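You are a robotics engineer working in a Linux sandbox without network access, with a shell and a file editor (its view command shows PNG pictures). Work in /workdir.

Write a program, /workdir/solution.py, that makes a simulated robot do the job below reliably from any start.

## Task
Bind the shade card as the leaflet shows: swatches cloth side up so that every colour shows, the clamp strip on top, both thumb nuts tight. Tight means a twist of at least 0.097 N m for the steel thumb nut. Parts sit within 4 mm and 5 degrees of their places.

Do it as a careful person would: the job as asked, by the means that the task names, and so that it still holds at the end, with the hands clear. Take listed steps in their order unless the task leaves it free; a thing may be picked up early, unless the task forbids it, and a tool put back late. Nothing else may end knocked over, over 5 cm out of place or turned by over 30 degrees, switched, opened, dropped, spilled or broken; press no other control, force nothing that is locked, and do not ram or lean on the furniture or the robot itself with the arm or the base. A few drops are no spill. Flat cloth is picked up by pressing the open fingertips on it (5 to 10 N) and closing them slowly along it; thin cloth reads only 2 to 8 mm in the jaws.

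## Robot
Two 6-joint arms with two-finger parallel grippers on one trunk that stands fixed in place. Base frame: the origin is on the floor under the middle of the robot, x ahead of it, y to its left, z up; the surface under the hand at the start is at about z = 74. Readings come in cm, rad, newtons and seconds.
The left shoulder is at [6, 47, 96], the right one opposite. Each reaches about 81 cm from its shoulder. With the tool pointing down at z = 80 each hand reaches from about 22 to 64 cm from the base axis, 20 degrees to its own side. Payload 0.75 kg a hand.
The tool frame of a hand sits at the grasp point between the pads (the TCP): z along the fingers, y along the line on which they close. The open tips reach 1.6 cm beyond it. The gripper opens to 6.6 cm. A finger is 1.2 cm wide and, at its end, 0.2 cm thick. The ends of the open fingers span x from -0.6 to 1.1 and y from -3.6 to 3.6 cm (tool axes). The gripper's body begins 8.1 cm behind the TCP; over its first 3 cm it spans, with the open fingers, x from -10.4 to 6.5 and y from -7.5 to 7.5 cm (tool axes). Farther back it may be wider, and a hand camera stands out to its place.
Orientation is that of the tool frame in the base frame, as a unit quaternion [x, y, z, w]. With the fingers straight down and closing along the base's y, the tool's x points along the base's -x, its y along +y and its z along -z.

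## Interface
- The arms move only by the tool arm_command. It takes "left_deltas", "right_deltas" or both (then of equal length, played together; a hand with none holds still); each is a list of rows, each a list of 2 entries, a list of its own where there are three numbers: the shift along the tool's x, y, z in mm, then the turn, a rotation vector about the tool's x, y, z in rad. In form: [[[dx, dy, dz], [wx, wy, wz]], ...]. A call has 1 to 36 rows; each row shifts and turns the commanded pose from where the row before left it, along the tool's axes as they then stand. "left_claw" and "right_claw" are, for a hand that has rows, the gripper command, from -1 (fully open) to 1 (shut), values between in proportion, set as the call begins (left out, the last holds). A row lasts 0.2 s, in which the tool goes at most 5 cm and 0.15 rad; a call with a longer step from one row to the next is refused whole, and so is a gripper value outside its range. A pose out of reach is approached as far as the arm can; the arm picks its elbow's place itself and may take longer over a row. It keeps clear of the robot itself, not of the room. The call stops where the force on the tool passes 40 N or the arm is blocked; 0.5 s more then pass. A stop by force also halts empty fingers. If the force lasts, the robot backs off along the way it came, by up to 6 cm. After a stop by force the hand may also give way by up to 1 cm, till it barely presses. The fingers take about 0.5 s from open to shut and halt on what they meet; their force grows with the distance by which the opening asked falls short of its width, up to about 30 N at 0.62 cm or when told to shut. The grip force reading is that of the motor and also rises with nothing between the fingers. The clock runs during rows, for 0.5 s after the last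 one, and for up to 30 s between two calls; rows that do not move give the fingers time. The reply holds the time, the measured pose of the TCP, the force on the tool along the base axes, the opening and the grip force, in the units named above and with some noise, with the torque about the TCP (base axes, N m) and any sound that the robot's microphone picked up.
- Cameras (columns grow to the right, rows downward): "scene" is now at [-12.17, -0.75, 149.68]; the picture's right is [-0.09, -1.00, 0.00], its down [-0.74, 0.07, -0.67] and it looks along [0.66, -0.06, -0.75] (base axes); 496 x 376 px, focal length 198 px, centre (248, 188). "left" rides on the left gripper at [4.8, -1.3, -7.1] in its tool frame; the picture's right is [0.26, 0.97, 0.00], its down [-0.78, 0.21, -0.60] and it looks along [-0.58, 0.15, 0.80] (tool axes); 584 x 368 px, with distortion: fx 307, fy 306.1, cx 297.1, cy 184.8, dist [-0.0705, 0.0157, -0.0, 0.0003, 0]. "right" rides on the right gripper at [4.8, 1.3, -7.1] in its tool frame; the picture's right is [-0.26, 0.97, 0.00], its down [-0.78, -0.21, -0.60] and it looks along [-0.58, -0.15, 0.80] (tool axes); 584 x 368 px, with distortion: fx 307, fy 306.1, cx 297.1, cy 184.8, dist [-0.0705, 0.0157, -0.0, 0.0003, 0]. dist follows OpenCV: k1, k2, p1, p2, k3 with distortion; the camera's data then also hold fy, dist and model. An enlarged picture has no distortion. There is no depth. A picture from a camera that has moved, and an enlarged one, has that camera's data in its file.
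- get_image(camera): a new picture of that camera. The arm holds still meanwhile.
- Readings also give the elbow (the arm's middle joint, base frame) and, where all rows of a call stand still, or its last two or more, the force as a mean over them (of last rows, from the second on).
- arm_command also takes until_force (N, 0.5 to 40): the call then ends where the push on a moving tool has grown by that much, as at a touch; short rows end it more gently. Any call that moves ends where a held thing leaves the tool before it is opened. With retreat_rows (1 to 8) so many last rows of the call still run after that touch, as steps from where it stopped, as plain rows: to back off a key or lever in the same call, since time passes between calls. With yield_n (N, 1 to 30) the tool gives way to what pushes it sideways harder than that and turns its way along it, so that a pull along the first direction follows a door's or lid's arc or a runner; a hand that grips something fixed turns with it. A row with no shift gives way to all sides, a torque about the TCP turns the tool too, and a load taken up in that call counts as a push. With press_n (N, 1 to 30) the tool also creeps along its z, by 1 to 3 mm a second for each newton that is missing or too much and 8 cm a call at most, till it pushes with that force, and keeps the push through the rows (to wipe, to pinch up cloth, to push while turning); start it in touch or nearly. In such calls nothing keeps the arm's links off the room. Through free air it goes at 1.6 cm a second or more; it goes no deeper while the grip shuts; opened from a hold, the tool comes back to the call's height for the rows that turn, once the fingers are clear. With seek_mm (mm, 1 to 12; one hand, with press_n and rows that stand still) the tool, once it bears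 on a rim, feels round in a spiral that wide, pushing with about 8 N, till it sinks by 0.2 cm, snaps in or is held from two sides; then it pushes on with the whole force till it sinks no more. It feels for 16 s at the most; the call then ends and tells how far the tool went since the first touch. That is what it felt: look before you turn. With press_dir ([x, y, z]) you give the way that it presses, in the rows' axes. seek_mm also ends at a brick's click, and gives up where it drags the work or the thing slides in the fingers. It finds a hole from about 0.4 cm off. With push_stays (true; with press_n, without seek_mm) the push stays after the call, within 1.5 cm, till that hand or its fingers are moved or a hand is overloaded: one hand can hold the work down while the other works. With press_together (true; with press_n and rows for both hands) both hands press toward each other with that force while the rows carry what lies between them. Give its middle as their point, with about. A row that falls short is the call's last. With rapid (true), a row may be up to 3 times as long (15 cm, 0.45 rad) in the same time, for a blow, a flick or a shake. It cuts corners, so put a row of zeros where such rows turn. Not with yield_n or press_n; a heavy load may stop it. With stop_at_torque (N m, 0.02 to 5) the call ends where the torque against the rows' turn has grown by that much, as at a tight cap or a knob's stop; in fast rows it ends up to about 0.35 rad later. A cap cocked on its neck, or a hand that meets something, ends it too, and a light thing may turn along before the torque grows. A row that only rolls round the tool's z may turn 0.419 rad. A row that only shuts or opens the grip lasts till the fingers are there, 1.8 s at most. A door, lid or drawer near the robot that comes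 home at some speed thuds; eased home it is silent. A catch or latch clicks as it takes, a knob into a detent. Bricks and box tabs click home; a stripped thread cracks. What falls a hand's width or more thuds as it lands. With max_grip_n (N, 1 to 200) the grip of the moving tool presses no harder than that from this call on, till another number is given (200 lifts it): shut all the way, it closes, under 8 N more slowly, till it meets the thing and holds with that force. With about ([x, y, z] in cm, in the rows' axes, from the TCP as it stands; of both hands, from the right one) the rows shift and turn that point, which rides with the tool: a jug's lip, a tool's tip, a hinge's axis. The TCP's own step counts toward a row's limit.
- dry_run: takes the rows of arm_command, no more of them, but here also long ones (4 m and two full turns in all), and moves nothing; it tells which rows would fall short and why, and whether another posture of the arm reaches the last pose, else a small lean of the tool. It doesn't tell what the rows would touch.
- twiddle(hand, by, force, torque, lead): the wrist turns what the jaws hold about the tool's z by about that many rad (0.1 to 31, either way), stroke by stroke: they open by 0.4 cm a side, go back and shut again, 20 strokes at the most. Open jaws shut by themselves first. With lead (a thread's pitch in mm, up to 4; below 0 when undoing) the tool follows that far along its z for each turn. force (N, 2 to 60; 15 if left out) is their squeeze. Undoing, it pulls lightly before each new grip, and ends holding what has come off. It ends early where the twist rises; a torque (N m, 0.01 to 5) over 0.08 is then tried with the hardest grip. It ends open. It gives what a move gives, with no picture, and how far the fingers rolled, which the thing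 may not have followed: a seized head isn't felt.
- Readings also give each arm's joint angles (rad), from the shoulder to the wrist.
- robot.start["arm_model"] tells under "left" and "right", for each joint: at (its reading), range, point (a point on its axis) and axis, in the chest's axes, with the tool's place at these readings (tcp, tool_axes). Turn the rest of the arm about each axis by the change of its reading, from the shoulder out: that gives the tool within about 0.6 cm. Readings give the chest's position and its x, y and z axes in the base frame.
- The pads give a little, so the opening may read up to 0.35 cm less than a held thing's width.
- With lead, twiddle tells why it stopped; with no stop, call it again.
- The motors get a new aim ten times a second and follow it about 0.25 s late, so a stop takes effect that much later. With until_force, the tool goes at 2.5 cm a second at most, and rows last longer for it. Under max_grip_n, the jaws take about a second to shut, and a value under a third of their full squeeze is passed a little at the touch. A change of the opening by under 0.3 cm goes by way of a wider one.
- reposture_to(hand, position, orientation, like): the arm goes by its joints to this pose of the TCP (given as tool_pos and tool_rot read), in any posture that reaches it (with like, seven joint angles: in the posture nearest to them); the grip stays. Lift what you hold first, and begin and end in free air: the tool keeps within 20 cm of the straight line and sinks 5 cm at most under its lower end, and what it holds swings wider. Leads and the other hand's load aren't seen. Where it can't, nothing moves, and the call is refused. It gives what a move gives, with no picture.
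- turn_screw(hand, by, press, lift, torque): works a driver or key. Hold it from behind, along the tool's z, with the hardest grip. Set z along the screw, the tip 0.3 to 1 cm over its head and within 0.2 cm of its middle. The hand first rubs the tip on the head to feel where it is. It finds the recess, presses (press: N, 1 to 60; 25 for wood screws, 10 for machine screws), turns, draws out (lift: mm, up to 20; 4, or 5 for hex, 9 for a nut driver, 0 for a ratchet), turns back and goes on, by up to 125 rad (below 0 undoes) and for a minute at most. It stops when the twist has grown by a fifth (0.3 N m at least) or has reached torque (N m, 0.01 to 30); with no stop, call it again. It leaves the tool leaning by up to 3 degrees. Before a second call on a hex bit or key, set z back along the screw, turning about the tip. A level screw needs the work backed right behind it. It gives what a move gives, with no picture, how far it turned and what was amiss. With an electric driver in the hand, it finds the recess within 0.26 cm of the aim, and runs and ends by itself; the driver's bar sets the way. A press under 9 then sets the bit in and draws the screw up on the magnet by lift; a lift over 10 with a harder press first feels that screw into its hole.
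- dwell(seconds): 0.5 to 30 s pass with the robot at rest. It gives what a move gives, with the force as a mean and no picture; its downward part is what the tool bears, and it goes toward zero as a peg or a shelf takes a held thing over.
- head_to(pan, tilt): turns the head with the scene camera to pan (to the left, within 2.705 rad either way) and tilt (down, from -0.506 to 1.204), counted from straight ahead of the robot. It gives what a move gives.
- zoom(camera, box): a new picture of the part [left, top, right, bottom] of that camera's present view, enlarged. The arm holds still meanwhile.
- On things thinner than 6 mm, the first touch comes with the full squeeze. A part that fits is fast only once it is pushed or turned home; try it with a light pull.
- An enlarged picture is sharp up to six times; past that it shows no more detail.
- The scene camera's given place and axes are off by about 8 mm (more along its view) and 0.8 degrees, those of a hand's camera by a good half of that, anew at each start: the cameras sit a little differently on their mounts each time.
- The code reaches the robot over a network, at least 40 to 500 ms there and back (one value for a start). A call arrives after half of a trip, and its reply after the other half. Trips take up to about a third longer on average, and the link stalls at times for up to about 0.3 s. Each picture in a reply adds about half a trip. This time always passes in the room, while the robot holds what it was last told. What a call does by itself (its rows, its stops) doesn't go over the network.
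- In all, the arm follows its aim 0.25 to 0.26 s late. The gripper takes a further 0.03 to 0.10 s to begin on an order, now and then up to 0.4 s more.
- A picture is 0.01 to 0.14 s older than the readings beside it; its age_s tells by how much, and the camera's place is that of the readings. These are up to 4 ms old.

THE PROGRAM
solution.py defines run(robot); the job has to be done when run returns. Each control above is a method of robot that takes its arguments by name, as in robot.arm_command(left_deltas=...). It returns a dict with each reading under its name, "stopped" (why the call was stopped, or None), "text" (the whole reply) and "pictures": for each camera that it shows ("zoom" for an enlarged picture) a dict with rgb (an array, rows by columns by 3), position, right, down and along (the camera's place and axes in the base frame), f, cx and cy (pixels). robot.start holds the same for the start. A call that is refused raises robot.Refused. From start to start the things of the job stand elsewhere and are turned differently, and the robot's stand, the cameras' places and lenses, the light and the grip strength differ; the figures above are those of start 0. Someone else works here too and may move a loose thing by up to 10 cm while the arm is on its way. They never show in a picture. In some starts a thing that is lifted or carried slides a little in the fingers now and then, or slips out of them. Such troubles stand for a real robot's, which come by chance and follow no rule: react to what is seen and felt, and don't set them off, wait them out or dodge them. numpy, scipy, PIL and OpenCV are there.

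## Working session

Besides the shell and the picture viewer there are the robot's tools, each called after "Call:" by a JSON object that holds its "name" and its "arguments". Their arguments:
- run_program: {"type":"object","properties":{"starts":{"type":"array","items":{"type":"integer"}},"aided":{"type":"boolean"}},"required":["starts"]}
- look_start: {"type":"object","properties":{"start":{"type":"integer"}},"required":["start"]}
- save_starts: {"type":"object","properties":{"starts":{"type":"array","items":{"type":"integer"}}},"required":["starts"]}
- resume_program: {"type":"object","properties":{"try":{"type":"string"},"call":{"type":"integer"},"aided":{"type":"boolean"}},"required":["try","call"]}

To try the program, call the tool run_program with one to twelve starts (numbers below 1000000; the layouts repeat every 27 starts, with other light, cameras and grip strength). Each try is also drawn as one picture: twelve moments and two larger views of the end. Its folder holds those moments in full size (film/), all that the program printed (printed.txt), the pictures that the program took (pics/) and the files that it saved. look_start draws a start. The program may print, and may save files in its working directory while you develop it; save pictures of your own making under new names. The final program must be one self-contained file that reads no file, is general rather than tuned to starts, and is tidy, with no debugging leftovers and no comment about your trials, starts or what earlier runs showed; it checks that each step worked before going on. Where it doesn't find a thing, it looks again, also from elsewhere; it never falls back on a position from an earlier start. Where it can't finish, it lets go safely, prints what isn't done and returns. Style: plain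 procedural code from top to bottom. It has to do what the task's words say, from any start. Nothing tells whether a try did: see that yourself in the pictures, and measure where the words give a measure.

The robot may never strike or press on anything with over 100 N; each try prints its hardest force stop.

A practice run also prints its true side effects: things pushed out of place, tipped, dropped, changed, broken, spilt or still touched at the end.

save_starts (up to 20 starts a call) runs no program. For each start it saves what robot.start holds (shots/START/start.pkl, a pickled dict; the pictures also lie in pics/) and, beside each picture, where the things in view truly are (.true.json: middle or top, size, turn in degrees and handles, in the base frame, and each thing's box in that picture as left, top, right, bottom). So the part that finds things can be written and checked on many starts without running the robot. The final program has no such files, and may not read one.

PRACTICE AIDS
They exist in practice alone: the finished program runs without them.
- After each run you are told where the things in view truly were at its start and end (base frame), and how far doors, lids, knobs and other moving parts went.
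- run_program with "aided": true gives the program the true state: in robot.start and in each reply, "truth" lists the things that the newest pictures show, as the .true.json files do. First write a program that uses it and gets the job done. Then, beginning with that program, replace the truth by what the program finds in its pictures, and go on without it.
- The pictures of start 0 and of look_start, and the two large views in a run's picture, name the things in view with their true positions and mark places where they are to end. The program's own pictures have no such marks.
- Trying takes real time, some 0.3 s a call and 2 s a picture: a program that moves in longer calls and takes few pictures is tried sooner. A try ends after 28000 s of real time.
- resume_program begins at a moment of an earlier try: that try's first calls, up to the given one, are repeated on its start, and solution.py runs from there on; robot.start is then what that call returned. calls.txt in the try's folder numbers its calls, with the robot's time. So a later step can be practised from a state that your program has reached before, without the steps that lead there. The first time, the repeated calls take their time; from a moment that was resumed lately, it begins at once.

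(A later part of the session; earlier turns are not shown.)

```bash
cd /workdir && cat src/p4_survey.py src/p5_nutvision.py src/p6_tow.py
```

```text
# ---------------------------------------------------------------- looking over the table

def begin(robot):
    S.update(robot=robot, reading=robot.start, adrift=set(), stack=[], tight=set(), tops={}, missed=[],
             landmarks={}, sightings=[], things={}, rests=[],
             clutter=np.zeros((ROOM[3] - ROOM[2], ROOM[1] - ROOM[0]), bool),
             command={}, trim={}, whole={}, shoulder={}, mount={hand: stated_mount(hand) for hand in HANDS},
             error={camera: np.zeros(9) for camera in HANDS + ("scene",)},
             balance={camera: np.ones(3) for camera in HANDS + ("scene",)})
    for hand in HANDS:
        S["shoulder"][hand] = np.add(robot.start["chest position"], robot.start["arm_model"][hand]["point"][1])
        S["whole"][hand] = prepare(robot.start["pictures"][hand], hand)
        reposture(hand, parked(hand))


def overview():
    """With both hands aside, two enlarged pictures that cover the table between them."""
    for hand in HANDS:
        park(hand)
    return [photo("scene", np.array([(22, -4 * s, TABLE_Z), (74, -4 * s, REST_Z), (37, 52 * s, BOARD_Z)]))
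            for s in (1, -1)]


def looks(last_seen=None):
    """One set of pictures after another: over a thing's last place, the overview, then from all over the table."""
    lookouts = [np.array([x, y, BOARD_Z]) for y in (-30, -10, 10, 30) for x in (58, 44, 30)]
    for lookout in [last_seen] * (last_seen is not None) + [None] + lookouts:
        if lookout is None:
            yield overview()
        else:
            hover(nearest_hand(lookout), lookout, 17)
            yield [photo(nearest_hand(lookout))]


def share_shown(picture, name, T):
    return sample(picture["free"], pixels(picture, apply(T, edges_of(name)[:, :3]))).mean()


def landmark(name):
    x, y, heading = S["landmarks"][name]
    return level(x, y, BOARD_Z if name == "board" else REST_Z + THICK[name], heading)


def sight_board(picture, near):
    T, agreement, information = refine(picture, edges_of("board"), near, [1, 1, 1, 0.02, 0.02, 0.05], 1.3)
    log("board", picture["camera"], agreement, to_vector(inv(near) @ T))  #D
    if agreement > 0.6:
        note_sighting(picture, "board", BOARD_Z, T, information)


def find_board():
    """Turn the head until the scene camera shows the board. Returns the overview from there."""
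    for pan, tilt in ((0.0, 0.9), (0.15, 0.8), (-0.15, 1.0)):
        call("head_to", pan=pan, tilt=tilt)
        picture = S["whole"]["scene"] = photo("scene")
        tiles = overview()
        balance(tiles)
        view = top_view([picture], shift(z=BOARD_Z), ROOM, 1.5)
        layers = [(likeness(view, "board"), [(grown(BOARD_BOX, 3), -1), (BOARD_BOX, 1), (grown(BOARD_BOX, -3), 0)])]
        sight_board(picture, best_match(view, layers, np.arange(-15, 15.1, 1.5) * DEG)[1])
        if "board" in S["landmarks"]:
            return tiles
    give_up("the swatch board is not in sight")


def find_clutter():
    """Mark where larger things stand beside or behind the board."""
    view = top_view([place_camera(S["whole"]["scene"])], shift(z=TABLE_Z), ROOM, 1)
    bare = sum(likeness(view, kind) for kind in ("wood", "mat")) > 0.3
    points = np.dstack([view["x"], view["y"], np.full(bare.shape, TABLE_Z)])
    bare |= inside(S["things"]["board"], (-60, *grown(BOARD_BOX, 1.5)[1:]), points)
    taken = cv2.morphologyEx((~bare).astype(np.uint8), cv2.MORPH_OPEN, np.ones((3, 3)))
    S["clutter"] = cv2.morphologyEx(taken, cv2.MORPH_CLOSE, np.ones((9, 9))) > 0


def find_roughly(tiles, name):
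    view = top_view(tiles, shift(z=REST_Z), (16, 78, -52, 56), 2.5)
    return best_match(view, pattern(view, name), np.arange(24 if name in ("base", "strip") else 48) * 7.5 * DEG)


def find_card(tiles, name):
    """Find a loose card anywhere on the table. Returns the picture that shows it, its pose and information."""
    score, T = find_roughly(tiles, name)
    if name == "strip" and T[0, 0] < 0:
        T = T @ level(0, 0, 0, np.pi)
    picture = max(tiles, key=lambda tile: share_shown(tile, name, T))
    T, agreement, information = refine(picture, edges_of(name), T @ shift(z=THICK[name]),
                                       [1, 1, 0.4, 0.03, 0.03, 0.2], 0.7)
    return (picture, T, information) if score > 0.25 and agreement > 0.6 else None


def lettering(picture, T):
    """How plainly the picture shows white lettering at the tail end of a base at T."""
    rgb = top_view([picture], T, (BASE_TAIL - 1, BASE_TAIL + 3, -2.6, 2.6), 8)["rgb"]
    return np.median((rgb.min(-1) - 2 * np.ptp(rgb, axis=-1)).max(1))


def find_base():
    """Find the base anywhere on the table."""
    for pictures in looks():
        score, near = find_roughly(pictures, "base")
        if score > 0.4:
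            break
    else:
        give_up("the base is not in sight")
    picture = photo(pictures[0]["camera"], apply(near, corners(grown(box_of("base"), 4))))
    near[2, 3] = ground(middle_of("base", near)) + THICK["base"] / 2
    view = top_view([picture], near, grown(box_of("base"), 5), 4)
    T = best_match(view, pattern(view, "base"), np.arange(-8, 9, 2) * DEG)[1] @ shift(z=THICK["base"] / 2)
    turned = T @ level(BASE_HEAD + BASE_TAIL, 0, 0, np.pi)
    S["things"]["base"] = max((T, turned), key=lambda T: lettering(picture, T))
    S["base seen by"] = None
    log("find_base", score, lettering(picture, T), lettering(picture, turned))  #D
    check("base", S["things"]["base"])  #D


def see_base(hand):
    """Find the base exactly, from straight above. Returns its pose."""
    for _ in range(3):
        near = S["things"]["base"]
        hover(hand, apply(near, (-1, 0, 0)), 12)
        T, agreement = locate_base(photo(hand), near, 5, 24 * DEG)
        log("see_base", hand, agreement)  #D
        check("base", T)  #D
        if agreement > 0.45:
            S["things"]["base"], S["base seen by"] = T, hand
            return T
        find_base()
    give_up("the hand camera does not show the base")


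def calibrate(hand):
    """Look at the nearest cards in several postures, to learn the camera's mount and the joints' offsets."""
    names = [name for name in ORDER if name in S["landmarks"]]
    names = sorted(names, key=lambda name: norm(S["landmarks"][name][:2] - S["shoulder"][hand][:2]))[:3]
    middle = np.mean([S["landmarks"][name][:2] for name in names], axis=0)
    pictures = []
    for spin, lean, distance in ((-30, 28, 14), (-90, 18, 13), (180, 0, 13), (180, 18, 22), (90, 18, 13)):
        T = level(*middle, REST_Z, outward(hand, middle)) @ shift(-4) @ leaning(lean * DEG)
        travel(hand, backed_off(T @ level(0, 0, 0, -SIDE[hand] * spin * DEG), distance), width=OPEN)
        pictures.append(photo(hand))
    park(hand)
    fits = sorted((fit_mount(picture) for picture in pictures), key=lambda fit: -fit[0])[:3]
    if fits[0][0] < 0.6:
        give_up(f"the {hand} camera does not show the fingers")
    S["mount"][hand] = fits[0][1] @ from_vector(np.median([to_vector(inv(fits[0][1]) @ M) for _, M in fits], axis=0))
    balance([place_camera(pictures[0])])
    for picture in pictures:
        place_camera(picture)
        for name in names:
            near = landmark(name)
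            if share_shown(picture, name, near) > 0.6:
                T, agreement, information = locate(picture, name, near, 4, 12 * DEG, [1, 1, 1, 0.1, 0.1, 0.2])
                log("cal", hand, name, agreement, to_vector(inv(near) @ T))  #D
                if agreement > 0.7:
                    note_sighting(picture, name, near[2, 3], T, information)
        adjust()
    if sum(sighting[0] == hand for sighting in S["sightings"]) < 4:
        give_up(f"the {hand} camera does not show the swatches")
    for picture in pictures:
        sight_board(place_camera(picture), landmark("board"))
    adjust()


def survey():
    tiles = find_board()
    for name in ORDER:
        found = find_card(tiles, name)
        if found:
            note_sighting(found[0], name, REST_Z + THICK[name], *found[1:])
    adjust()
    for tile in tiles:
        sight_board(place_camera(tile), landmark("board"))
    for hand in HANDS:
        calibrate(hand)
    S["things"] = {name: landmark(name) for name in S["landmarks"]}
    S["rests"] = [(S["things"][name] @ shift(z=-THICK[name]), grown(box_of(name), -0.7))
                  for name in ORDER if name in S["things"]]
    find_clutter()
    for name in S["things"]:  #D
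        check(name, S["things"][name])  #D
    log(S["error"]["left"] / DEG, S["error"]["right"] / DEG, S["error"]["scene"][:3])  #D
    find_base()

# ---------------------------------------------------------------- finding the nuts

def steel_spots(pictures):
    """Places where the pictures show a colourless blob of a nut's size, as (score, point), the likeliest first."""
    spots = []
    ring = cv2.circle(np.zeros((29, 29), np.uint8), (14, 14), 13, 1, 1)
    for picture in pictures:
        view = top_view([picture], shift(z=BOARD_Z + 1), (PLATFORM_X + 5.5, 73, -56, 56), 6)
        rgb = (0.9 * view["rgb"]).clip(8, 255).astype(np.uint8)
        odd = norm(np.log(rgb / cv2.medianBlur(rgb, 31)), axis=2)
        steel = cv2.blur(likeness(view, "steel") * (odd / 0.2).clip(0, 1).astype(np.float32), (6, 6))
        score = (steel - 0.6 * cv2.dilate(steel, ring)) * cv2.erode(view["seen"].astype(np.uint8), np.ones((13, 13)))
        for at in zip(*np.nonzero((score > 0.08) & (score == cv2.dilate(score, np.ones((15, 15)))))):
            point, eye = np.array([view["x"][at], view["y"][at], BOARD_Z + 1]), picture["pose"][:3, 3]
            on_things = skyline(point, 0.3, NUTS) > BOARD_Z + 0.3 or inside(S["things"]["base"], box_of("base"), point)
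            for side in (-1, 1):
                thread = apply(post_top(S["things"]["base"], side), (0, 0, -0.6))
                on_things |= norm(np.cross(thread - eye, point - eye)) < 1.2 * norm(point - eye)
            point += (point - eye) * (ground(point) - BOARD_Z) / (point - eye)[2]
            spots.append((score[at] * (0.2 if on_things else 1), point))
    return sorted(spots, key=lambda spot: -spot[0])


def face_edges():
    """The rim and the bore of a nut's upper face."""
    top = (0, 0, NUT_HEIGHT / 2)
    return [round_edge(top, NUT_FACE, 1, 48), round_edge(top, NUT_BORE, -1, 16)]


def barrel_edges():
    """The ribs of a nut that lies with its x up, and the upper arcs of its two ends."""
    half = NUT_HEIGHT / 2
    ribs = [line_edge((x, y, -half), (x, y, half), (0, 1, 0), 6, 0.15)
            for x, y, *_ in round_edge((0, 0, 0), NUT_R, 1, 36) if x > -0.01]
    ends = [round_edge((0, 0, z), NUT_R, 1, 48) for z in (-half, half)]
    return [np.vstack(ribs)] + [end[end[:, 0] > 0.4] for end in ends]


def refine_nut(picture, T, spread, slack):
    """The pose of a nut from its upper face, and the share of that face's edges that agree."""
    return refine(picture, np.vstack(face_edges()), T, spread, slack)[:2]


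def locate_nut(picture, point, radius):
    """The pose of a nut that stands or lies within radius of a point, or None."""
    floor = skyline(point, -0.5, NUTS)
    floor = floor if floor < CLUTTER_Z else TABLE_Z
    standing = shift(*point[:2], floor + NUT_HEIGHT / 2)
    score, T = outline_match(picture, standing, face_edges(), radius, 24)
    T, agreement = refine_nut(picture, T, [1, 1, 1, 0.01, 0.01, 0.001], 0.12)
    log("nut standing", score, agreement, T)  #D
    if (score > 0.4 and agreement > 0.6) or (score > 0.2 and agreement > 0.85):
        return T

    def lying(place, heading):
        return level(*place[:2], floor + NUT_R, heading) @ pose(rot_y(-np.pi / 2), (0, 0, 0))

    headings = np.arange(0, 180, 15) * DEG
    for reach in (radius, 0.6):
        matches = [(*outline_match(picture, lying(point, h), barrel_edges(), reach, 24), h) for h in headings]
        score, T, heading = max(matches, key=lambda match: match[0])
        point, headings = T[:3, 3], heading + np.arange(-12, 13, 4) * DEG
        floor = min(floor, skyline(point, -0.1, NUTS))
    log("nut lying", score, T[:3, 3], heading / DEG)  #D
    return T if score > 0.33 else None

# ---------------------------------------------------------------- bringing the base within reach

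def card_grasp(name, lean, depth=0.5):
    """The tool's pose in a card's frame: beside its holes, with the fingertips reaching that far below it."""
    return shift(z=0.5 * abs(np.sin(lean)) - THICK[name] - depth) @ leaning(lean) @ shift(-0.3, 0, -TIP)


def laying_room(hand, base, grasp):
    return joint_room(hand, [base @ shift(x, 0, z) @ grasp for x, z in ((-4, 6), (0, 6), (0, 1))])[-1]


def upright_over(hand, point):
    """The upright tool with its fingertips at a point and its roll joint in the middle of its range."""
    return level(*point, outward(hand, point) + np.pi) @ shift(z=TIP) @ leaning(0)


def nut_hand(base, spare=0.03):
    """The hand that stands upright over both posts, or None."""
    for hand in HANDS[::-1]:
        over = [upright_over(hand, post_top(base, side)[:3, 3] + (0, 0, 4)) for side in (-1, 1)]
        if joint_room(hand, over)[-1] > spare:
            return hand
    return None


def workable(base, spare=0.03):
    """Whether the base lies flat on the table, with both hands able to lay cards on and one to turn the nuts."""
    outline, nearest = apply(base, corners(box_of("base"))), PLATFORM_X + 1 + 25 * spare
    if (tilt_of(base) > 2.5 * DEG or base[2, 3] > TABLE_Z + THICK["base"] + 0.6
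            or inside(S["things"]["board"], grown(BOARD_BOX, -1), outline).any()
            or base[0, 3] < nearest + 8.3 or outline[:, 0].min() < nearest):
        return False
    room = min(laying_room(hand, base, card_grasp("red", 22 * DEG)) for hand in HANDS)
    return (room > spare or "strip" in S["stack"]) and nut_hand(base, spare) is not None


def swing(T, pivot, angle):
    """Poses of the base as it turns about a point of its middle line."""
    count = int(abs(angle) * 20) + 1
    return [T @ level(pivot, 0, 0, angle * (i + 1) / count) @ shift(-pivot) for i in range(count)]


def draw_along(T, side, length):
    """Poses of the base as it runs straight, along the line from the middle of its tail edge to one post."""
    way = np.array([-BASE_TAIL, side * HOLE_Y, 0]) / np.hypot(BASE_TAIL, HOLE_Y)
    return [T @ shift(*way * part) for part in np.linspace(0, length, int(np.ceil(abs(length))) + 1)[1:]]


def push_route(base):
    """Poses of the base as its tail is pushed off the board's front edge; none while its head is on the board."""
    over = overhang([base])[0]
    if over[1:3].max() > 0 or over.max() < -0.5:
        return []
    route = swing(base, BASE_HEAD, -np.sign(base[1, 0]) * (abs(heading_of(base)) - 85 * DEG))
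    return route[:1 + (overhang(route).max(1) > -0.5).sum()]


def gaps(route, points):
    """For each pose of the base, the distance of each point from its outline."""
    back = inv(np.array(route))
    x, y = (back[:, i, :2] @ points[:, :2].T + back[:, i, 3:] for i in (0, 1))
    return np.maximum.reduce([BASE_TAIL - x, x - BASE_HEAD, abs(y) - BASE_HALF])


def manoeuvres(start, side):
    """Ways to lead the base by one post to a place before the robot: cost, swing, straight run, swing, way back."""
    drawbar = np.array([-BASE_TAIL, side * HOLE_Y])
    tail, heading = apply(start, (BASE_TAIL, 0, 0))[:2], heading_of(start) + np.arctan2(drawbar[1], drawbar[0])
    for goal in [np.array([x, y]) for x in (28, 29, 30) for y in (-17, -14.5, -12.5, -10.5, -8.5, 7, 9, 11, 13)]:
        post = goal - (side * HOLE_Y * np.sign(goal[1]), 0)
        for first in np.arange(-60, 61, 4) * DEG:
            ahead, aside = (post - tail) @ rot_z(heading + first)[:2, :2]
            for left in np.array([-1, 1]) * np.sqrt(max(drawbar @ drawbar - aside ** 2, 0)):
                length, last = ahead - left, np.arctan2(aside, left)
                cost = 20 * (abs(first) + abs(last)) + abs(length) + abs(abs(goal[1]) - 10.5) + 10 * (goal[1] > 0)
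                if left:
                    yield cost + 2 * (goal[1] < -13), first, length, last, (goal[1] + 10.5) * (goal[1] < -13)


def hazards(route, side):
    """What speaks against a route: climbing back onto the board, nearing the robot, stretching the arm."""
    over, places = overhang(route) + 0.5, np.array(route) @ (0, side * HOLE_Y, 0, 1)
    reach = np.min([norm(places[:, :2] - S["shoulder"][hand][:2], axis=1) for hand in HANDS], axis=0)
    front = apply(S["things"]["board"], (BOARD_BOX[0], 0, 0))[0]
    return (3 * (over.clip(0) * (np.minimum.accumulate(over) < 0)).sum()
            + 2 * ((PLATFORM_X + 2.7 - front - over).clip(0) ** 2).sum() + ((reach - 70.5).clip(0) ** 2).sum())


def lead_route(base, side):
    """Poses of the base as it is led by one post, like a trailer on its tail edge; from afar it may back up first.

    The route keeps off the cards, and off the nuts where it can. Returns its cost and its poses.
    """
    start = level(*base[:2, 3], TABLE_Z + THICK["base"], heading_of(base))
    cards = np.vstack([apply(T, np.vstack([edges_of(name)[::2, :3], corners(box_of(name))]))
                       for name, T in S["things"].items() if name in ORDER] + [np.zeros((0, 3))])
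    nuts = np.reshape([T[:3, 3] for name, T in S["things"].items() if name in NUTS], (-1, 3))
    openings = [[start]] + [[start] + draw_along(start, side, -back) for back in (3, 6) if start[0, 3] > 56 + back]
    plans = [(cost + len(begun), begun, *moves) for begun in openings for cost, *moves in manoeuvres(begun[-1], side)]
    best = (np.inf, [])
    for cost, begun, first, length, last, back in sorted(plans, key=lambda plan: plan[0]):
        if cost > best[0]:
            break
        route = begun + swing(begun[-1], BASE_TAIL, first)
        route += draw_along(route[-1], side, length)
        route += swing(route[-1], BASE_TAIL, last)
        route += draw_along(route[-1], side, back)
        whole = route + push_route(route[-1])
        cost += (len(whole) - len(route) + 12) * (len(whole) > len(route)) + hazards(whole, side)
        if cost < best[0] and workable(whole[-1], 0.08):
            cost += 4 * ((2.5 - gaps(whole, cards).min(1, initial=2.5)) ** 2).sum()
            cost += 15 * (gaps(whole, nuts).min(0) < NUT_R + 2).sum()
            best = min(best, (cost, route), key=lambda plan: plan[0])
    return best


def with_heights(base, route):
    """A level route made to start from the base's true pose and to step down where the base leaves the board."""
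    heights = [ground(apply(T, [(2, -4, 0), (2, 4, 0), (-8, 0, 0)])).max() + 0.3 - TABLE_Z for T in route]
    heights = np.convolve(np.pad(heights, (3, 0), "edge"), np.ones(4) / 4, "valid")
    return [between(T @ inv(route[0]) @ base, shift(z=z) @ T, min(i / 10, 1))
            for i, (T, z) in enumerate(zip(route, heights))]


def choose_hold(route, holds, width):
    """The hand and the hold with which the base can be taken farthest along a route, and that stretch of it."""
    options = []
    for hold in holds:
        for hand in HANDS:
            if joint_room(hand, [route[0] @ hold])[0] > 0:
                count = 3 * (joint_room(hand, [T @ hold for T in route[2:-1:3] + route[-1:]]) > 0.03).sum()
                cost = np.arccos(-hold[2, 2].clip(-1, 1)) + 0.2 * max(len(route) - count, 0)
                cost += 0.6 * (hand != S["base seen by"])
                if count:
                    options.append((cost, hand, route[0] @ hold, hold, route[:count]))
    return choose(options, width, ["base"])


def plan_base_move(base):
    """The next move: whether it is a push, the poses that the base is to sweep in all, and the hold or None."""
    postures = [level(0, 0, 0, heading * DEG) @ leaning(lean * DEG)
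                for lean in (-53, -49, -45, -41, -32, -18, 0, 18, 32)
                for heading in range(0, 360, 10 if lean < -40 else 20)]
    ways = sorted(((*lead_route(base, side), side) for side in (-1, 1)), key=lambda way: way[0])
    start = level(*base[:2, 3], BOARD_Z, heading_of(base))
    push = push_route(start)
    if push and (len(ways[0][1]) < 8 or len(push) < 8) and (tilt_of(base) > 2.5 * DEG or len(push) > 3):
        edge = -np.sign(base[1, 0]) * (BASE_HALF + 2)
        route = [start] + push + swing(push[-1], BASE_HEAD, 0.024 * edge)
        holds = [shift(BASE_TAIL + 2.5, edge, 0.35) @ posture @ shift(-0.3, 0, -TIP) for posture in postures]
        return True, route, choose_hold(route, holds, 0)
    best = (np.inf, [], None)
    for cost, way, side in ways:
        if cost < best[0]:
            stretch = 14 if base[0, 3] > 50 else 30
            route = with_heights(base, way if len(way) <= stretch + 8 else way[:stretch])
            height = max(1.8, stack_height() + 1.45)
            firm, farthest = ([shift(0, side * HOLE_Y, z) @ posture @ shift(-0.2, 0, -out) for posture in postures]
                              for z, out in ((height, 0.5), (max(height, 2.5), 1.0)))
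            option = choose_hold(route, firm, 3) or choose_hold(route[:9], farthest, 3)
            if option:
                best = min(best, (cost + 10 * option[0], way + push_route(way[-1]), option), key=lambda b: b[0])
    return False, best[1], best[2]


def move_base(pushing, hand, hold, route):
    """Push the base with shut fingers, or lead it by a post."""
    width = 0.3 if pushing else 3
    stopped = travel(hand, route[0] @ hold @ shift(z=-3.5), width=width) or glide(hand, route[0] @ hold, step=0.8)
    if stopped or not (pushing or 0.1 < grip(hand, 0) < 1.7):
        S["missed"].append(route[0] @ hold)
    else:
        follow(hand, [T for A, B in zip(route, route[1:]) for T in straight(A @ hold, B @ hold, 0.8)])
        S["things"]["base"] = min(route[:len(route) - 3 * pushing], key=lambda T: norm((T @ hold - tool(hand))[:2, 3]))
    rep(hand, "moved base")  #D
    if not pushing:
        glide(hand, tool(hand), rest=0)
        grip(hand, width)
    glide(hand, shift(z=2) @ tool(hand) @ shift(z=-2), rest=0)


def bring_base_near():
    """The upright hand does not reach far over the board, so the base is moved onto the table before it."""
    for _ in range(20):
        base, hand = S["things"]["base"], S["base seen by"]
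        if workable(base) and hand:
            return
        pushing, sweep, option = (False, [], None) if workable(base) else plan_base_move(base)
        if option is None and hand:
            break
        if option is None or option[1] != hand:
            if not clear_nuts_off(sweep):
                see_base(option[1] if option else nearest_hand(base[:3, 3]))
        elif not clear_nuts_off(sweep):
            log("push" if pushing else "lead", *option[:3], len(option[4]), "of", len(sweep), option[4][-1])  #D
            move_base(pushing, hand, *option[3:])
            see_base(hand)
    give_up("the base cannot be brought within reach")
```

```bash
cd /workdir && cat src/p7_cards.py src/p9_run.py; cat dev.py build.py ed.py
```

```text
# ---------------------------------------------------------------- laying the cards on

def tip_depth():
    """How far the fingertips may reach below the next card, if they are to take it down past the threads."""
    return min(0.5, SHANK - 0.5 - stack_height())


def choose_card_grasp(name):
    """The hand and the grasp with which a card can be both taken and laid on."""
    card, deep, options = S["things"][name], tip_depth(), []
    for lean in np.array([28, 22, 15, 8, 0, 36, -10]) * DEG:
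        for depth, turn in ((deep, 0), (0, 0), (deep, np.pi), (0, np.pi)):
            grasp = level(0, 0, 0, turn) @ card_grasp(name, lean, depth)
            for hand in HANDS:
                room = laying_room(hand, S["things"]["base"], grasp)
                cost = abs(lean - LEAN) + (depth == 0) * (1 + 2 * abs(lean)) + 0.1 * turn + max(0.12 - room, 0)
                if room > 0:
                    options.append((cost + 0.3 * (hand != nearest_hand(card[:3, 3])), hand, card @ grasp, grasp))
    return choose(options, OPEN, [name])


def card_points(name, T):
    return apply(T, np.vstack([corners(box_of(name)), corners(box_of(name), -THICK[name])]))


def search_card(name):
    """Find a card that is not where it was."""
    others = [other for key, other in S["things"].items() if key in ORDER]
    for pictures in looks():
        score, T = find_roughly(pictures, name)
        log("search", name, score, T)  #D
        if score > 0.3 and all(norm((T - other)[:2, 3]) > 1 for other in others):
            ray = middle_of(name, T) - pictures[0]["pose"][:3, 3]
            floor = np.percentile(skyline(apply(T, edges_of(name)[:, :3] * 0.7), 0).clip(max=REST_Z), 60)
            S["things"][name] = shift(*ray * (floor + THICK[name] - T[2, 3]) / ray[2]) @ T
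            return
    give_up(f"the {name} card is not in sight")


def see_card(hand, name, radius):
    """Bring a card's pose up to date from the hand camera. Returns how far off it was; far, if it does not show."""
    near, picture, fits = S["things"].pop(name), photo(hand), []
    for height in (0, -1.2, 1.2, -2.4):
        T, agreement, _ = locate(picture, name, shift(z=height) @ near, radius, 5 * radius * DEG,
                                 [1, 1, 0.5, 0.05, 0.05, 0.2])
        for _ in range(3 * (agreement < 0.9)):
            T, agreement, _ = refine(picture, edges_of(name), T, [1, 1, 1, 0.2, 0.2, 0.2], 0.7)
        fits.append((agreement, T))
        if agreement > 0.85:
            break
    agreement, T = max(fits, key=lambda fit: fit[0])
    log("see_card", name, agreement, len(fits), to_vector(inv(near) @ T))  #D
    if agreement < 0.6 or match_near(picture, name, T, 0.5, 0)[0] < 0.25:
        return np.inf
    S["things"][name] = T
    return norm(apply(T, corners(square(3))) - apply(near, corners(square(3))), axis=1).max()


def take_card(name):
    """Take a card by its edges. Returns the hand that holds it and its pose in that hand, or None."""
    if name not in S["things"]:
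        search_card(name)
    option = choose_card_grasp(name)
    if option is None:
        del S["things"][name]
        return None
    _, hand, T, grasp = option
    log("take", name, *option[:3])  #D
    use(hand)
    if travel(hand, backed_off(T, 7), width=OPEN) or see_card(hand, name, 3) > 2:
        return None
    glide(hand, backed_off(S["things"][name] @ grasp, 2))
    if see_card(hand, name, 1) > 1:
        return None
    T = S["things"][name] @ grasp
    settle(hand, backed_off(T, 1.5), within=0.15, tries=2)
    settle(hand, T, within=0.12, tries=3)
    log("at grasp", to_vector(inv(T) @ tool(hand)))  #D
    held = inv(tool(hand)) @ S["things"][name]
    if norm((tool(hand) - T)[:3, 3]) < 0.5 and holds_card(grip(hand, 0, 22)):
        del S["things"][name]
        return hand, shift(y=-held[1, 3]) @ held
    S["missed"].append(T)
    let_go(hand)
    return None


def holds_card(width):
    return abs(width - 2 * CARD_HALF + 0.1) < 0.35


def let_go(hand, width=OPEN):
    grip(hand, width)
    glide(hand, shift(z=4) @ tool(hand))


def sight_posts(hand, name, held):
    """The pose of a card in the hand and that of the base; None for what does not show."""
    base = S["things"]["base"]
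    wide, close = photo(hand), photo(hand, apply(base, corners((-4.5, 1.8, -3.3, 3.3), POST_HEIGHT)))
    card, agreement, _ = locate(wide, name, wide["tool"] @ held, 1.5, 0, [0.5, 0.1, 0.3, 0.03, 0.1, 0.02])
    card = refine(close, edges_of(name), card, [0.2, 0.1, 0.1, 0.003, 0.003, 0.01], 0.12)[0]
    log("in hand", agreement, to_vector(inv(wide["tool"] @ held) @ card))  #D
    return inv(wide["tool"]) @ card if agreement > 0.5 else None, locate_posts(close, base, 1.3)


def rub(hand, T):
    """Rub the tool to and fro across T, each time another way, so that what it presses on a rim slides into place."""
    path = []
    for phase in np.linspace(0, 8 * np.pi, 33)[1:]:
        aside = 0.3 * np.sin(phase) * rot_z(phase / 8)[0]
        path.append(pose(rot_z(DEG * np.sin(0.625 * phase)) @ T[:3, :3], T[:3, 3] + aside))
    follow(hand, path)


def work_down(hand, T, slack, tries):
    """Lower the tool lightly to within slack of T. Where it sticks, it is rubbed, then lifted and aimed afresh."""
    aim = np.zeros(3)
    for _ in range(tries):
        glide(hand, shift(*aim) @ T, step=0.15)
        log("down", _, to_vector(inv(S["things"]["base"]) @ tool(hand) @ inv(T) @ S["things"]["base"]), slack)  #D
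        miss = (tool(hand) - T)[:3, 3]
        aim = (0.7 * aim - 0.6 * miss * (1, 1, 0)).clip(-0.25, 0.25)
        if miss[2] > slack:
            rub(hand, shift(*aim) @ T)
            log("rubbed", _, to_vector(inv(S["things"]["base"]) @ tool(hand) @ inv(T) @ S["things"]["base"]), slack)  #D
        if (tool(hand) - T)[2, 3] <= slack:
            return True
        settle(hand, shift(*aim) @ shift(z=miss[2] + 0.2) @ T, within=0.06, tries=2)
    return False


def thread_card(hand, name, held):
    """Take the held card down the posts. Returns whether it got there, and its pose in the hand."""
    def holding_at(x, z):
        return S["things"]["base"] @ shift(x, 0, z + THICK[name]) @ inv(held)

    viewpoint = -2.6, POST_HEIGHT + 0.8  # from here the posts show beyond the card's head
    travel(hand, holding_at(*viewpoint), load=card_points(name, held))
    for _ in range(5):
        seen, base = sight_posts(hand, name, held) if holds_card(opening(hand)) else (None, None)
        if seen is None or base is None:
            S["base seen by"] = None
            break
        held, S["things"]["base"], S["base seen by"] = seen, base, hand
        if joint_room(hand, [holding_at(0, z) for z in (POST_HEIGHT + 1, 1)])[-1] < 0:
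            break
        if norm(to_vector(inv(tool(hand)) @ holding_at(*viewpoint)) * (1, 1, 1, 10, 10, 10)) < 1.2:
            glide(hand, holding_at(0, POST_HEIGHT + 0.8), holding_at(0, POST_HEIGHT + 0.3), step=0.6)
            settle(hand, holding_at(0, POST_HEIGHT + 0.25), within=0.06)
            log("over", to_vector(inv(base) @ tool(hand) @ held))  #D
            if work_down(hand, holding_at(0, POST_HEIGHT - 0.7), 0.35, 2):
                if work_down(hand, holding_at(0, SHANK - 0.8), 0.58, 4):
                    glide(hand, holding_at(0, stack_height() + tip_depth()), step=0.2)
                    return True, held
            glide(hand, holding_at(0, POST_HEIGHT + 0.8), step=0.4)
        glide(hand, holding_at(*viewpoint), step=0.6)
    return False, held


def put_back(hand, name, held):
    """Lay a card back on its rest, or else on any free rest within reach."""
    for rest in [name] + S["stack"]:
        home = landmark(rest)
        if joint_room(hand, [shift(z=4) @ home @ inv(held), home @ inv(held)])[-1] > 0:
            travel(hand, shift(z=0.3) @ home @ inv(held), load=card_points(name, held))
            S["things"][name] = home
            return


def lies_on_stack(hand, name):
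    """Whether the card that was just let go shows right down on the stack, with the posts in its holes."""
    base, on_top = S["things"]["base"], shift(z=stack_height() + THICK[name])
    posts = locate_posts(photo(hand, apply(base, corners((-2, 2, -3.5, 3.5), POST_HEIGHT))), base, 1)
    S["things"][name] = base @ on_top
    if see_card(hand, name, 1) == np.inf:
        return False
    if posts is not None:
        base = S["things"]["base"] = shift(z=base[2, 3] - posts[2, 3]) @ posts
    miss = to_vector(inv(base @ on_top) @ S["things"][name])
    log("laid", miss)  #D
    caught = SHANK - stack_height()  # this much too high lies a card that is caught where the threads end
    return norm(miss[:2]) < 0.4 and -0.5 < miss[2] < min(0.5, caught - 0.05) and norm(miss[3:]) < 4 * DEG


def bind_card(name):
    for _ in range(10):
        bring_base_near()
        hand, held = take_card(name) or (None, None)
        if hand:
            threaded, held = thread_card(hand, name, held)
            if not threaded and holds_card(opening(hand)):
                put_back(hand, name, held)
            let_go(hand)
            if threaded and lies_on_stack(hand, name):
                S["stack"].append(name)
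                del S["things"][name]
                return
    give_up(f"the {name} card does not go onto the posts")


# ---------------------------------------------------------------- the job

def clear_hands():
    """Lower and let go of whatever a hand still holds, and take both hands aside."""
    for hand in HANDS:
        if S["reading"][hand + "_gripper_force"] > 8:
            fingers = apply(tool(hand), hand_points(opening(hand))[0])
            drop = (fingers[:, 2] - skyline(fingers, 3)).min() - 0.4
            glide(hand, shift(z=-max(drop, 0)) @ tool(hand), step=0.5)
            let_go(hand)
        park(hand)


def run(robot):
    begin(robot)
    try:
        survey()
        guess_nuts()
        mark("cal")  #D
        for name in ORDER:
            bind_card(name)
        mark("cards")  #D
        for turn in (0, 1, 0):  # the first nut is gone over again once the second has settled the stack
            screw_nut(NUTS[turn], POSTS[turn])
        print("The shade card is bound and both nuts are tight.")
    except Exception as trouble:
        log(traceback.format_exc())  #D
        left = [name for name in ORDER if name not in S["stack"]]
        left += [name for name, side in zip(NUTS, POSTS) if side not in S["tight"]]
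        print(f"Stopped: {trouble}. Not done: {', '.join(left)}.")
    clear_hands()

# ---- development only
import pickle, time, os, traceback
np.set_printoptions(precision=2, suppress=True, linewidth=200)
_LOG = open('log.txt', 'w'); _D = {'n': 0, 'truth': {}, 'calls': [], 'nuts': []}
def _f(x):
    if isinstance(x, (float, np.floating)): return f'{x:.2f}'
    if isinstance(x, np.ndarray) and x.shape == (4, 4): return f'{x[:3,3]} h{heading_of(x)/DEG:.1f} t{tilt_of(x)/DEG:.1f}'
    if isinstance(x, np.ndarray) and x.shape == (6,): return str(x * [1, 1, 1, 57.3, 57.3, 57.3])
    return str(x)
def log(*a):
    _LOG.write(f"[{_D['n']} {S['reading']['time']:.0f}s] " + ' '.join(_f(x) for x in a) + '\n'); _LOG.flush()
def _state(): return {k: v for k, v in S.items() if k != 'robot'}
def mark(tag):
    pickle.dump((_state(), _D['truth'], _D['nuts']), open(f'state_{tag}.pkl', 'wb')); log('MARK', tag)
def restore(robot, f):
    st, _D['truth'], _D['nuts'] = pickle.load(open(f, 'rb')); S.update(st); S['robot'] = robot
_call = call
def call(control, **a):
    _D['n'] += 1
    r = _call(control, **a)
    if r.get('stopped'): log('STOP', control, r['stopped'])
    if control == 'twiddle' or 'seek_mm' in a or 'sound' in r.get('text', ''): log('TEXT', [l for l in r['text'].split('\n') if not l.startswith(('left_', 'right_', 'chest', 'head', 'time'))])
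    nuts = []
    for t in r.get('truth') or []:
        n = t['name'].split()
        _D['truth'][n[0] if n[-1] == 'swatch' else n[-1]] = t
        if n[-1] == 'nut': nuts.append(t)
    if nuts: _D['nuts'] = nuts
    e = {k: v for k, v in r.items() if k != 'pictures'}
    if control in ('zoom', 'get_image'): e['S'] = pickle.dumps({k: S.get(k) for k in ('error', 'mount', 'balance', 'things', 'stack', 'reading', 'held')})
    _D['calls'].append((control, a, e, {k: v.copy() for k, v in S['command'].items()}))
    return r
def truth(name):
    t = _D['truth'][name]; h = (t['yaw'] + 90) * DEG
    if name == 'board': return level(*t['centre'][:2], BOARD_Z, h)
    b = box_of(name)
    return level(*t['centre'][:2], t['foot_top_z'][0] + THICK[name], h) @ shift(-(b[0] + b[1]) / 2)
def check(name, T):
    log(name, T, *(('err', to_vector(inv(truth(name)) @ T)) if name in _D['truth'] else ()))
def rep(hand, tag=''):
    r = S['reading']; log(tag, tool(hand)[:3, 3], 'cmd-', (S['command'][hand][:3, 3] - r[hand + '_tool_pos']), 'F', r[hand + '_force'], 'w', r[hand + '_grip_width'], r[hand + '_gripper_force'])
_run = globals().get('run')
def run(robot):
    t = time.time()
    try: (globals().get('main') or _run)(robot)
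    except Exception: log(traceback.format_exc())
    finally:
        pickle.dump(_D['calls'], open('log.pkl', 'wb')); log('real', time.time() - t, 'cpu', time.process_time())
def resume(robot, tag):
    import glob
    r = robot.start if 'time' in robot.start else robot.dwell(seconds=0.5)
    def far(f):
        q = pickle.load(open(f, 'rb'))[0]['reading']
        return abs(q['time'] - r['time']) * 0.01 + sum(norm(np.subtract(q[k], r[k])) for k in ('left_tool_pos', 'right_tool_pos', 'chest position'))
    f = min(sorted(glob.glob(f'/workdir/runs/*/state_{tag}.pkl'))[::-1][:30], key=far); restore(robot, f); S['reading'] = r; log('resumed', f)
    return int(f.split('start')[1].split('/')[0].split('_')[0])
def tb(tag='', box=(20, 70, -25, 25)):
    photo('scene', corners(box, BOARD_Z)); t = _D['truth']['base']; log(tag, 'BASE', t['centre'], t['yaw'] + 90, t['tilt'])
import glob,sys,re
s='\n'.join(open(f).read().rstrip('\n')+'\n\n' for f in sorted(glob.glob('/workdir/src/p[0-9]*.py'))).rstrip('\n')+'\n'
if sys.argv[1:]==['final']: s=''.join(l for l in s.splitlines(True) if not l.rstrip().endswith('#D'))
else: s+=open('/workdir/dev.py').read()+''.join('\n'+open(f).read() for f in sys.argv[1:])
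compile(s,'solution.py','exec');open('/workdir/solution.py','w').write(s)
def sub(p,*pairs):
    p='/workdir/src/'+[f for f in __import__('os').listdir('/workdir/src') if f.startswith(p)][0]
    s=open(p).read()
    for a,b in pairs:
        assert a in s,a
        s=s.replace(a,b)
    open(p,'w').write(s)
def func(p,name,new):
    """replace a whole top-level function"""
    import re
    p='/workdir/src/'+[f for f in __import__('os').listdir('/workdir/src') if f.startswith(p)][0]
    s=open(p).read(); a=s.index(f'def {name}('); m=re.search(r'\n\n\n(?=\S)',s[a:]); b=a+m.end() if m else len(s)
    open(p,'w').write(s[:a]+(new.strip('\n')+'\n\n\n' if new.strip() else '')+s[b:])
```

```bash
cd /workdir && cat src/p8_nuts.py
```

```text
# ---------------------------------------------------------------- fetching the nuts

def other_nuts(name):
    loose = [T for key, T in S["things"].items() if key in NUTS and key != name]
    return [T[:3, 3] for T in loose + [nut_seat(S["things"]["base"], side) for side in S["tight"]]]


def apart_from(point, others, distance):
    return all(norm(point[:2] - other[:2]) > distance for other in others)


def guess_nuts():
    """Take the likeliest spots in the scene camera's pictures for the nuts, until a hand has a closer look."""
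    spots = steel_spots(overview())
    for name in NUTS:
        for score, point in spots:
            if name not in S["things"] and score > 0.25 and apart_from(point, other_nuts(name), 1.3):
                S["things"][name] = shift(*point)
                log("guess", name, score, point)  #D


def off_the_board(point):
    """The level direction out over the board's edge that is nearest to a point."""
    x, y, _ = apply(inv(S["things"]["board"]), point)
    ahead = abs(x) - BOARD_BOX[1] > abs(y) - BOARD_BOX[3]
    return S["things"]["board"][:3, :3] @ ((np.sign(x), 0, 0) if ahead else (0, np.sign(y), 0))


def see_nut(hand, name, point, radius):
    """Look for a nut about a point with the hand camera. Returns how far from it the nut is; far, if none shows.

    A nut's ends look alike, so its top is kept track of. One that has tumbled off the board has its top outward.
    """
    S["things"].pop(name, None)
    T = locate_nut(photo(hand, point + corners(square(radius + 1.2))), point, radius)
    if T is None or not apart_from(T[:3, 3], other_nuts(name), 1):
        return np.inf
    if T[:3, 2] @ (3 * S["tops"].get(name, 0) + off_the_board(point) + (0, 0, 1)) < 0:
        T = T @ np.diag([1, -1, -1, 1])
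    S["things"][name], S["tops"][name] = T, T[:3, 2]
    return norm(T[:2, 3] - point[:2])


def visit_nut(name, point):
    hand = nearest_hand(point)
    return not hover(hand, point, 6) and see_nut(hand, name, point, 2.5) < np.inf


def search_nut(name):
    """Look for a nut where it was, then wherever a camera shows steel."""
    last_seen = S["things"][name][:3, 3] if name in S["things"] else None
    if last_seen is not None and visit_nut(name, last_seen):
        return
    tried = other_nuts(name)
    for pictures in looks(last_seen):
        for score, point in steel_spots(pictures)[:4]:
            log("spot", score, point)  #D
            if score > 0.11 and apart_from(point, tried, 1.3):
                if visit_nut(name, point):
                    return
                tried.append(point)
    give_up(f"the {name} is not in sight")


def stands(nut):
    return tilt_of(nut) < 30 * DEG


def nut_grasp(point, heading, lean):
    """The tool's pose with a nut's middle, at that point, between the fingertips."""
    return level(*point, heading) @ leaning(lean) @ shift(*-NUT_IN_HAND[:3, 3])


def free_places(name, avoid):
    """Bare level places for a nut, with room for the fingers, clear of some poses of the base."""
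    x, y = np.mgrid[PLATFORM_X + 11:56:2, -36:37:2].reshape(2, -1)
    points = np.column_stack([x, y, 0 * x])
    points[:, 2] = ground(points)
    free = skyline(points, 3, [name]) - skyline(points, -3, [name]) < 0.1
    free &= (skyline(points, 0, [name]) < points[:, 2] + 0.1) & (gaps(avoid, points).min(0) > 5.5)
    return points[free] + (0, 0, NUT_HEIGHT / 2)


def choose_nut_place(hand, name, lean, near, avoid):
    """The tool's pose to set a nut down where the hand that turns it can stand upright, or None."""
    turner = nut_hand(avoid[-1]) or "right"
    places = [place for place in free_places(name, avoid) if joint_room(turner, [upright_over(turner, place)])[0] > 0.4]
    option = choose([(0.03 * norm(place - near) + 0.002 * abs(turn), hand,
                      nut_grasp(place, outward(hand, place) + turn * DEG, lean))
                     for place in places for turn in range(-150, 181, 30)], NUT_OPENING, [name])
    return option and option[2]


def plan_nut_move(name, avoid):
    """How to bring a nut to where the hand that turns it stands upright over it: hand, pick pose, place pose.

    A nut that is not top up is tipped by a quarter turn, if the hand can lean far enough over both places.
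    """
    nut = S["things"][name]
    point, top, lying = nut[:3, 3], nut[:3, 2], abs(nut[2, 2]) < 0.5
    picks = []
    for turn in range(0, 360, 15):
        for lean in (0, 15, -15, 28, -28, 36, -36, -44, -51):
            tipped = abs(lean) > 30 and (turn == 180 * (lean > 0) if lying else top[2] < 0)
            askew = lying * abs((turn + 45) % 90 - 45) / 15
            cost = (90 - abs(lean)) * DEG if tipped else abs(lean) * DEG + askew + 2 * (not stands(nut))
            last = (34 if lean < 0 else -48) if tipped else lean
            grasp = nut_grasp(point, np.arctan2(top[1], top[0]) + turn * DEG, lean * DEG)
            picks += [(cost + 0.3 * (lean < -20), hand, grasp, last * DEG) for hand in HANDS]
    for _ in range(12):
        pick = choose(picks, NUT_OPENING, [name])
        if pick is None:
            break
        _, hand, _, lean = pick
        place = choose_nut_place(hand, name, lean, point, avoid)
        if place is not None:
            return hand, pick[2], place
        picks = [other for other in picks if other[1::2] != pick[1::2]]
    give_up(f"the {name} cannot be taken where it lies")


def holds_nut(width):
    return abs(width - 2 * NUT_R + 0.1) < 0.35


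def take_nut(hand, name, T):
    """Take a nut with the tool at T, or where a closer look corrects that to. Returns whether it is held."""
    before = S["things"][name]
    grasp = shift(*-before[:3, 3]) @ T
    use(hand)
    if travel(hand, backed_off(T, 4), width=NUT_OPENING + 1.5) or see_nut(hand, name, before[:3, 3], 1.5) > 1.5:
        return False
    if abs(S["things"][name][:3, 2] @ before[:3, 2]) < np.cos(20 * DEG):
        return False
    T = shift(*S["things"][name][:3, 3]) @ grasp
    glide(hand, shift(z=1.5) @ T, width=NUT_OPENING)
    settle(hand, T, within=0.1, tries=3)
    log("at nut", to_vector(inv(T) @ tool(hand)))  #D
    if norm((tool(hand) - T)[:3, 3]) < 0.35 and holds_nut(grip(hand, 0)):
        del S["things"][name]
        return True
    S["missed"].append(T)
    let_go(hand, NUT_OPENING)
    return False


def release_nut(hand, name):
    S["things"][name] = shift(*apply(tool(hand), NUT_IN_HAND[:3, 3]))
    let_go(hand, NUT_OPENING + 1)


def set_nut_down(hand, name, T):
    if holds_nut(opening(hand)):
        travel(hand, shift(z=1) @ T, load=NUT_IN_HAND[:3, 3] + (0, 0, 1))
    if holds_nut(opening(hand)):
        glide(hand, shift(z=-0.2) @ T, step=0.25)
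        glide(hand, tool(hand), rest=0)
    release_nut(hand, name)


def move_nut(name, avoid):
    hand, pick, place = plan_nut_move(name, avoid)
    log("move nut", hand, pick, place)  #D
    if take_nut(hand, name, pick):
        S["tops"][name] = place[:3, :3] @ pick[:3, :3].T @ S["tops"][name]
        set_nut_down(hand, name, place)


def set_nut_aside(hand, name):
    glide(hand, shift(z=2) @ tool(hand), step=0.4)
    place = choose_nut_place(hand, name, 0, tool(hand)[:3, 3], [S["things"]["base"]])
    if place is None:
        give_up(f"there is no place to set the {name} down")
    set_nut_down(hand, name, place)


def clear_nuts_off(sweep):
    """Move a nut that is in the way of the base as it goes through some poses. Returns whether there was one."""
    for name in NUTS:
        if sweep and name in S["things"] and gaps(sweep, S["things"][name][None, :3, 3]).min() < NUT_R + 2:
            if visit_nut(name, S["things"][name][:3, 3]):
                move_nut(name, [S["things"]["base"]] + sweep)
            return True
    return False


def fetch_nut(hand, name):
    """Get a nut into the upright hand, on the tool's axis. Returns whether it is there."""
    nut = S["things"][name]
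    away = outward(hand, nut[:3, 3])
    options = [(0.001 * abs(turn), hand, nut_grasp(nut[:3, 3], away + np.pi + turn * DEG, 0))
               for turn in range(-150, 151, 15)]
    upright = choose(options, NUT_OPENING, [name]) if stands(nut) else None
    if upright is None:
        move_nut(name, [S["things"]["base"]])
    return upright is not None and take_nut(hand, name, upright[2])


# ---------------------------------------------------------------- screwing the nuts on

def locate_gripped_nut(picture, near, radius, spread):
    """The pose of an upright nut between the fingers, or None."""
    bare = dict(picture, free=np.ones_like(picture["free"]))
    T, agreement = refine_nut(bare, outline_match(bare, near, face_edges(), radius, 24)[1], spread, 0.12)
    log("gripped nut", agreement, (T - near)[:3, 3], tilt_of(T) / DEG, [(t["centre"][2], t["yaw"], t["tilt"]) for t in _D["nuts"]])  #D
    return T if agreement > 0.5 else None


def start_nut(hand, name, side):
    """Slip the held nut over the tip of a post. Returns whether it sits there; if not, it is set aside again."""
    base = S["things"]["base"]
    heading = min((heading_of(base), heading_of(base) + np.pi),
                  key=lambda heading: abs(motor_angles(hand, nut_grasp(base[:3, 3], heading, 0))[5]))

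    def on_tip():
        return nut_grasp(apply(post_top(S["things"]["base"], side), (0, 0, NUT_HEIGHT / 2)), heading, 0)

    for _ in range(3):
        travel(hand, shift(z=0.8) @ on_tip() @ shift(-2.4), load=(0, 0, 2))
        if not holds_nut(opening(hand)):
            release_nut(hand, name)
            return False
        picture = photo(hand, np.vstack([apply(S["things"]["base"], corners((-1.5, 1.5, -3.5, 3.5), POST_HEIGHT)),
                                         apply(tool(hand) @ NUT_IN_HAND, corners(square(1.3), NUT_HEIGHT / 2))]))
        base = locate_posts(picture, S["things"]["base"], 1.3)
        nut = locate_gripped_nut(picture, picture["tool"] @ NUT_IN_HAND, 0.6, [0.3, 0.1, 0.2, 0.02, 0.1, 0.001])
        if base is None or nut is None:
            S["base seen by"] = None
            break
        S["things"]["base"], S["base seen by"] = base, hand
        off_centre = (inv(picture["tool"]) @ nut - NUT_IN_HAND)[:3, 3]
        if norm(off_centre) > 0.42 or tilt_of(nut) > 5 * DEG:
            break
        touching = on_tip() @ shift(*-off_centre)
        glide(hand, shift(z=0.8) @ touching, shift(z=0.3) @ touching, step=0.6)
        settle(hand, shift(z=0.25) @ touching, within=0.05)
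        log("over", to_vector(inv(touching) @ tool(hand)))  #D
        if work_down(hand, shift(z=-0.8) @ touching, 0.5, 3) and holds_nut(opening(hand)):
            nut = sight_nut_on_post(hand, side)
            if nut is not None and nut[2] < post_top(base, side)[2, 3] + NUT_HEIGHT / 2 - 0.22:
                return True
    set_nut_aside(hand, name)
    return False


def sight_nut_on_post(hand, side):
    """The middle of the nut on a post, or None."""
    seat = nut_seat(S["things"]["base"], side)
    picture = photo(hand, apply(seat, corners(square(2), 1)))
    nut = locate_gripped_nut(picture, shift(z=0.2) @ seat, 1.1, [1, 1, 1, 0.01, 0.01, 0.001])
    return nut[:3, 3] if nut is not None and norm((nut - seat)[:3, 3]) < 1.4 else None


def rolled(hand, point, angle):
    """The upright tool round a nut at that point, with the wrist rolled clockwise by that angle from its middle."""
    T = nut_grasp(point, 0, 0)
    return nut_grasp(point, SIDE[hand] * motor_angles(hand, T)[5] - angle, 0)


def grip_afresh(hand, side, angle):
    """Open, roll the wrist to that angle and take hold of the nut on a post. Returns the nut's middle, or None."""
    seat = nut_seat(S["things"]["base"], side)[:3, 3]
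    if norm(apply(tool(hand), NUT_IN_HAND[:3, 3]) - seat) > 1.5:
        use(hand)
        travel(hand, rolled(hand, seat + (0, 0, 2), angle), width=NUT_OPENING)
    else:
        grip(hand, NUT_OPENING)
        back = angle - SIDE[hand] * read_angles(hand)[5]
        send(hand, [S["command"][hand] @ level(0, 0, 0, back * part) for part in (1 / 3, 2 / 3, 1)])
    nut = sight_nut_on_post(hand, side)
    if nut is None:
        return None
    settle(hand, rolled(hand, (*nut[:2], apply(tool(hand), NUT_IN_HAND[:3, 3])[2]), angle), within=0.7, tries=1)
    settle(hand, rolled(hand, (*nut[:2], seat[2]), angle), within=0.1, tries=3)
    return nut if holds_nut(grip(hand, 0)) else None


def run_down(hand, side):
    """Turn a nut down its post, stroke by stroke. Returns whether it is "seated", "spinning" in place or "unseen"."""
    seat, heights = nut_seat(S["things"]["base"], side)[:3, 3], []
    while True:
        nut = grip_afresh(hand, side, -STROKE)
        if nut is None:
            return "unseen"
        heights.append(nut[2])
        if len(heights) > 4 and heights[-5] - heights[-1] < 0.1:
            return "spinning"
        drift = (nut - seat) * (1, 1, 0)
        path = [rolled(hand, seat + drift * (1 - part), STROKE * (2 * part - 1)) for part in np.arange(1, 41) / 40]
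        if "torque" in (follow(hand, path, rest=0, stop_at_torque=TWIST / 2) or ""):
            return "seated"


def twist_tight(hand, side):
    """Twist a seated nut on, in steps so small that the wrist never swings back. Returns whether it is tight."""
    passed = 0
    for onward in np.arange(6) * 0.28:  # the pads hold better on some parts of the knurl than on others
        nut = grip_afresh(hand, side, onward - STROKE)
        if nut is None or nut[2] > nut_seat(S["things"]["base"], side)[2, 3] + 0.33:
            return False
        for _ in range(7):
            send(hand, [S["command"][hand] @ NUT_IN_HAND @ level(0, 0, 0, -0.05) @ inv(NUT_IN_HAND)])
            log("twist", S["reading"][hand + "_wrist_torque"][2], opening(hand), S["reading"][hand + "_gripper_force"])  #D
            if not holds_nut(opening(hand)):
                break
            passed += S["reading"][hand + "_wrist_torque"][2] >= TWIST
            if passed == 2:
                return True
    return False


def screw_nut(name, side):
    """Put a nut on its post and make it tight; of one that has been made tight, make sure that it still is."""
    state, doubts = "seated" if side in S["tight"] else "loose", 0
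    for _ in range(14):
        bring_base_near()
        hand = nut_hand(S["things"]["base"])
        if state == "loose":
            search_nut(name)
            if norm((S["things"][name] - nut_seat(S["things"]["base"], side))[:3, 3]) < 0.9:
                del S["things"][name]
            elif not (fetch_nut(hand, name) and start_nut(hand, name, side)):
                continue
        if state != "seated":
            state = run_down(hand, side)
        log("nut", name, state)  #D
        if state == "spinning":  # a nut takes the thread with one end only
            set_nut_aside(hand, name)
            state, S["tops"][name] = "loose", -S["tops"][name]
            continue
        tight = state == "seated" and twist_tight(hand, side)
        let_go(hand, NUT_OPENING)
        if tight:
            S["tight"].add(side)
            return
        S["tight"].discard(side)
        S["base seen by"], doubts = None, doubts + 1
        state = "loose" if state == "unseen" and doubts % 2 == 0 else "started"
        if doubts == 7:
            break
    give_up(f"the {name} does not go on tight")
```

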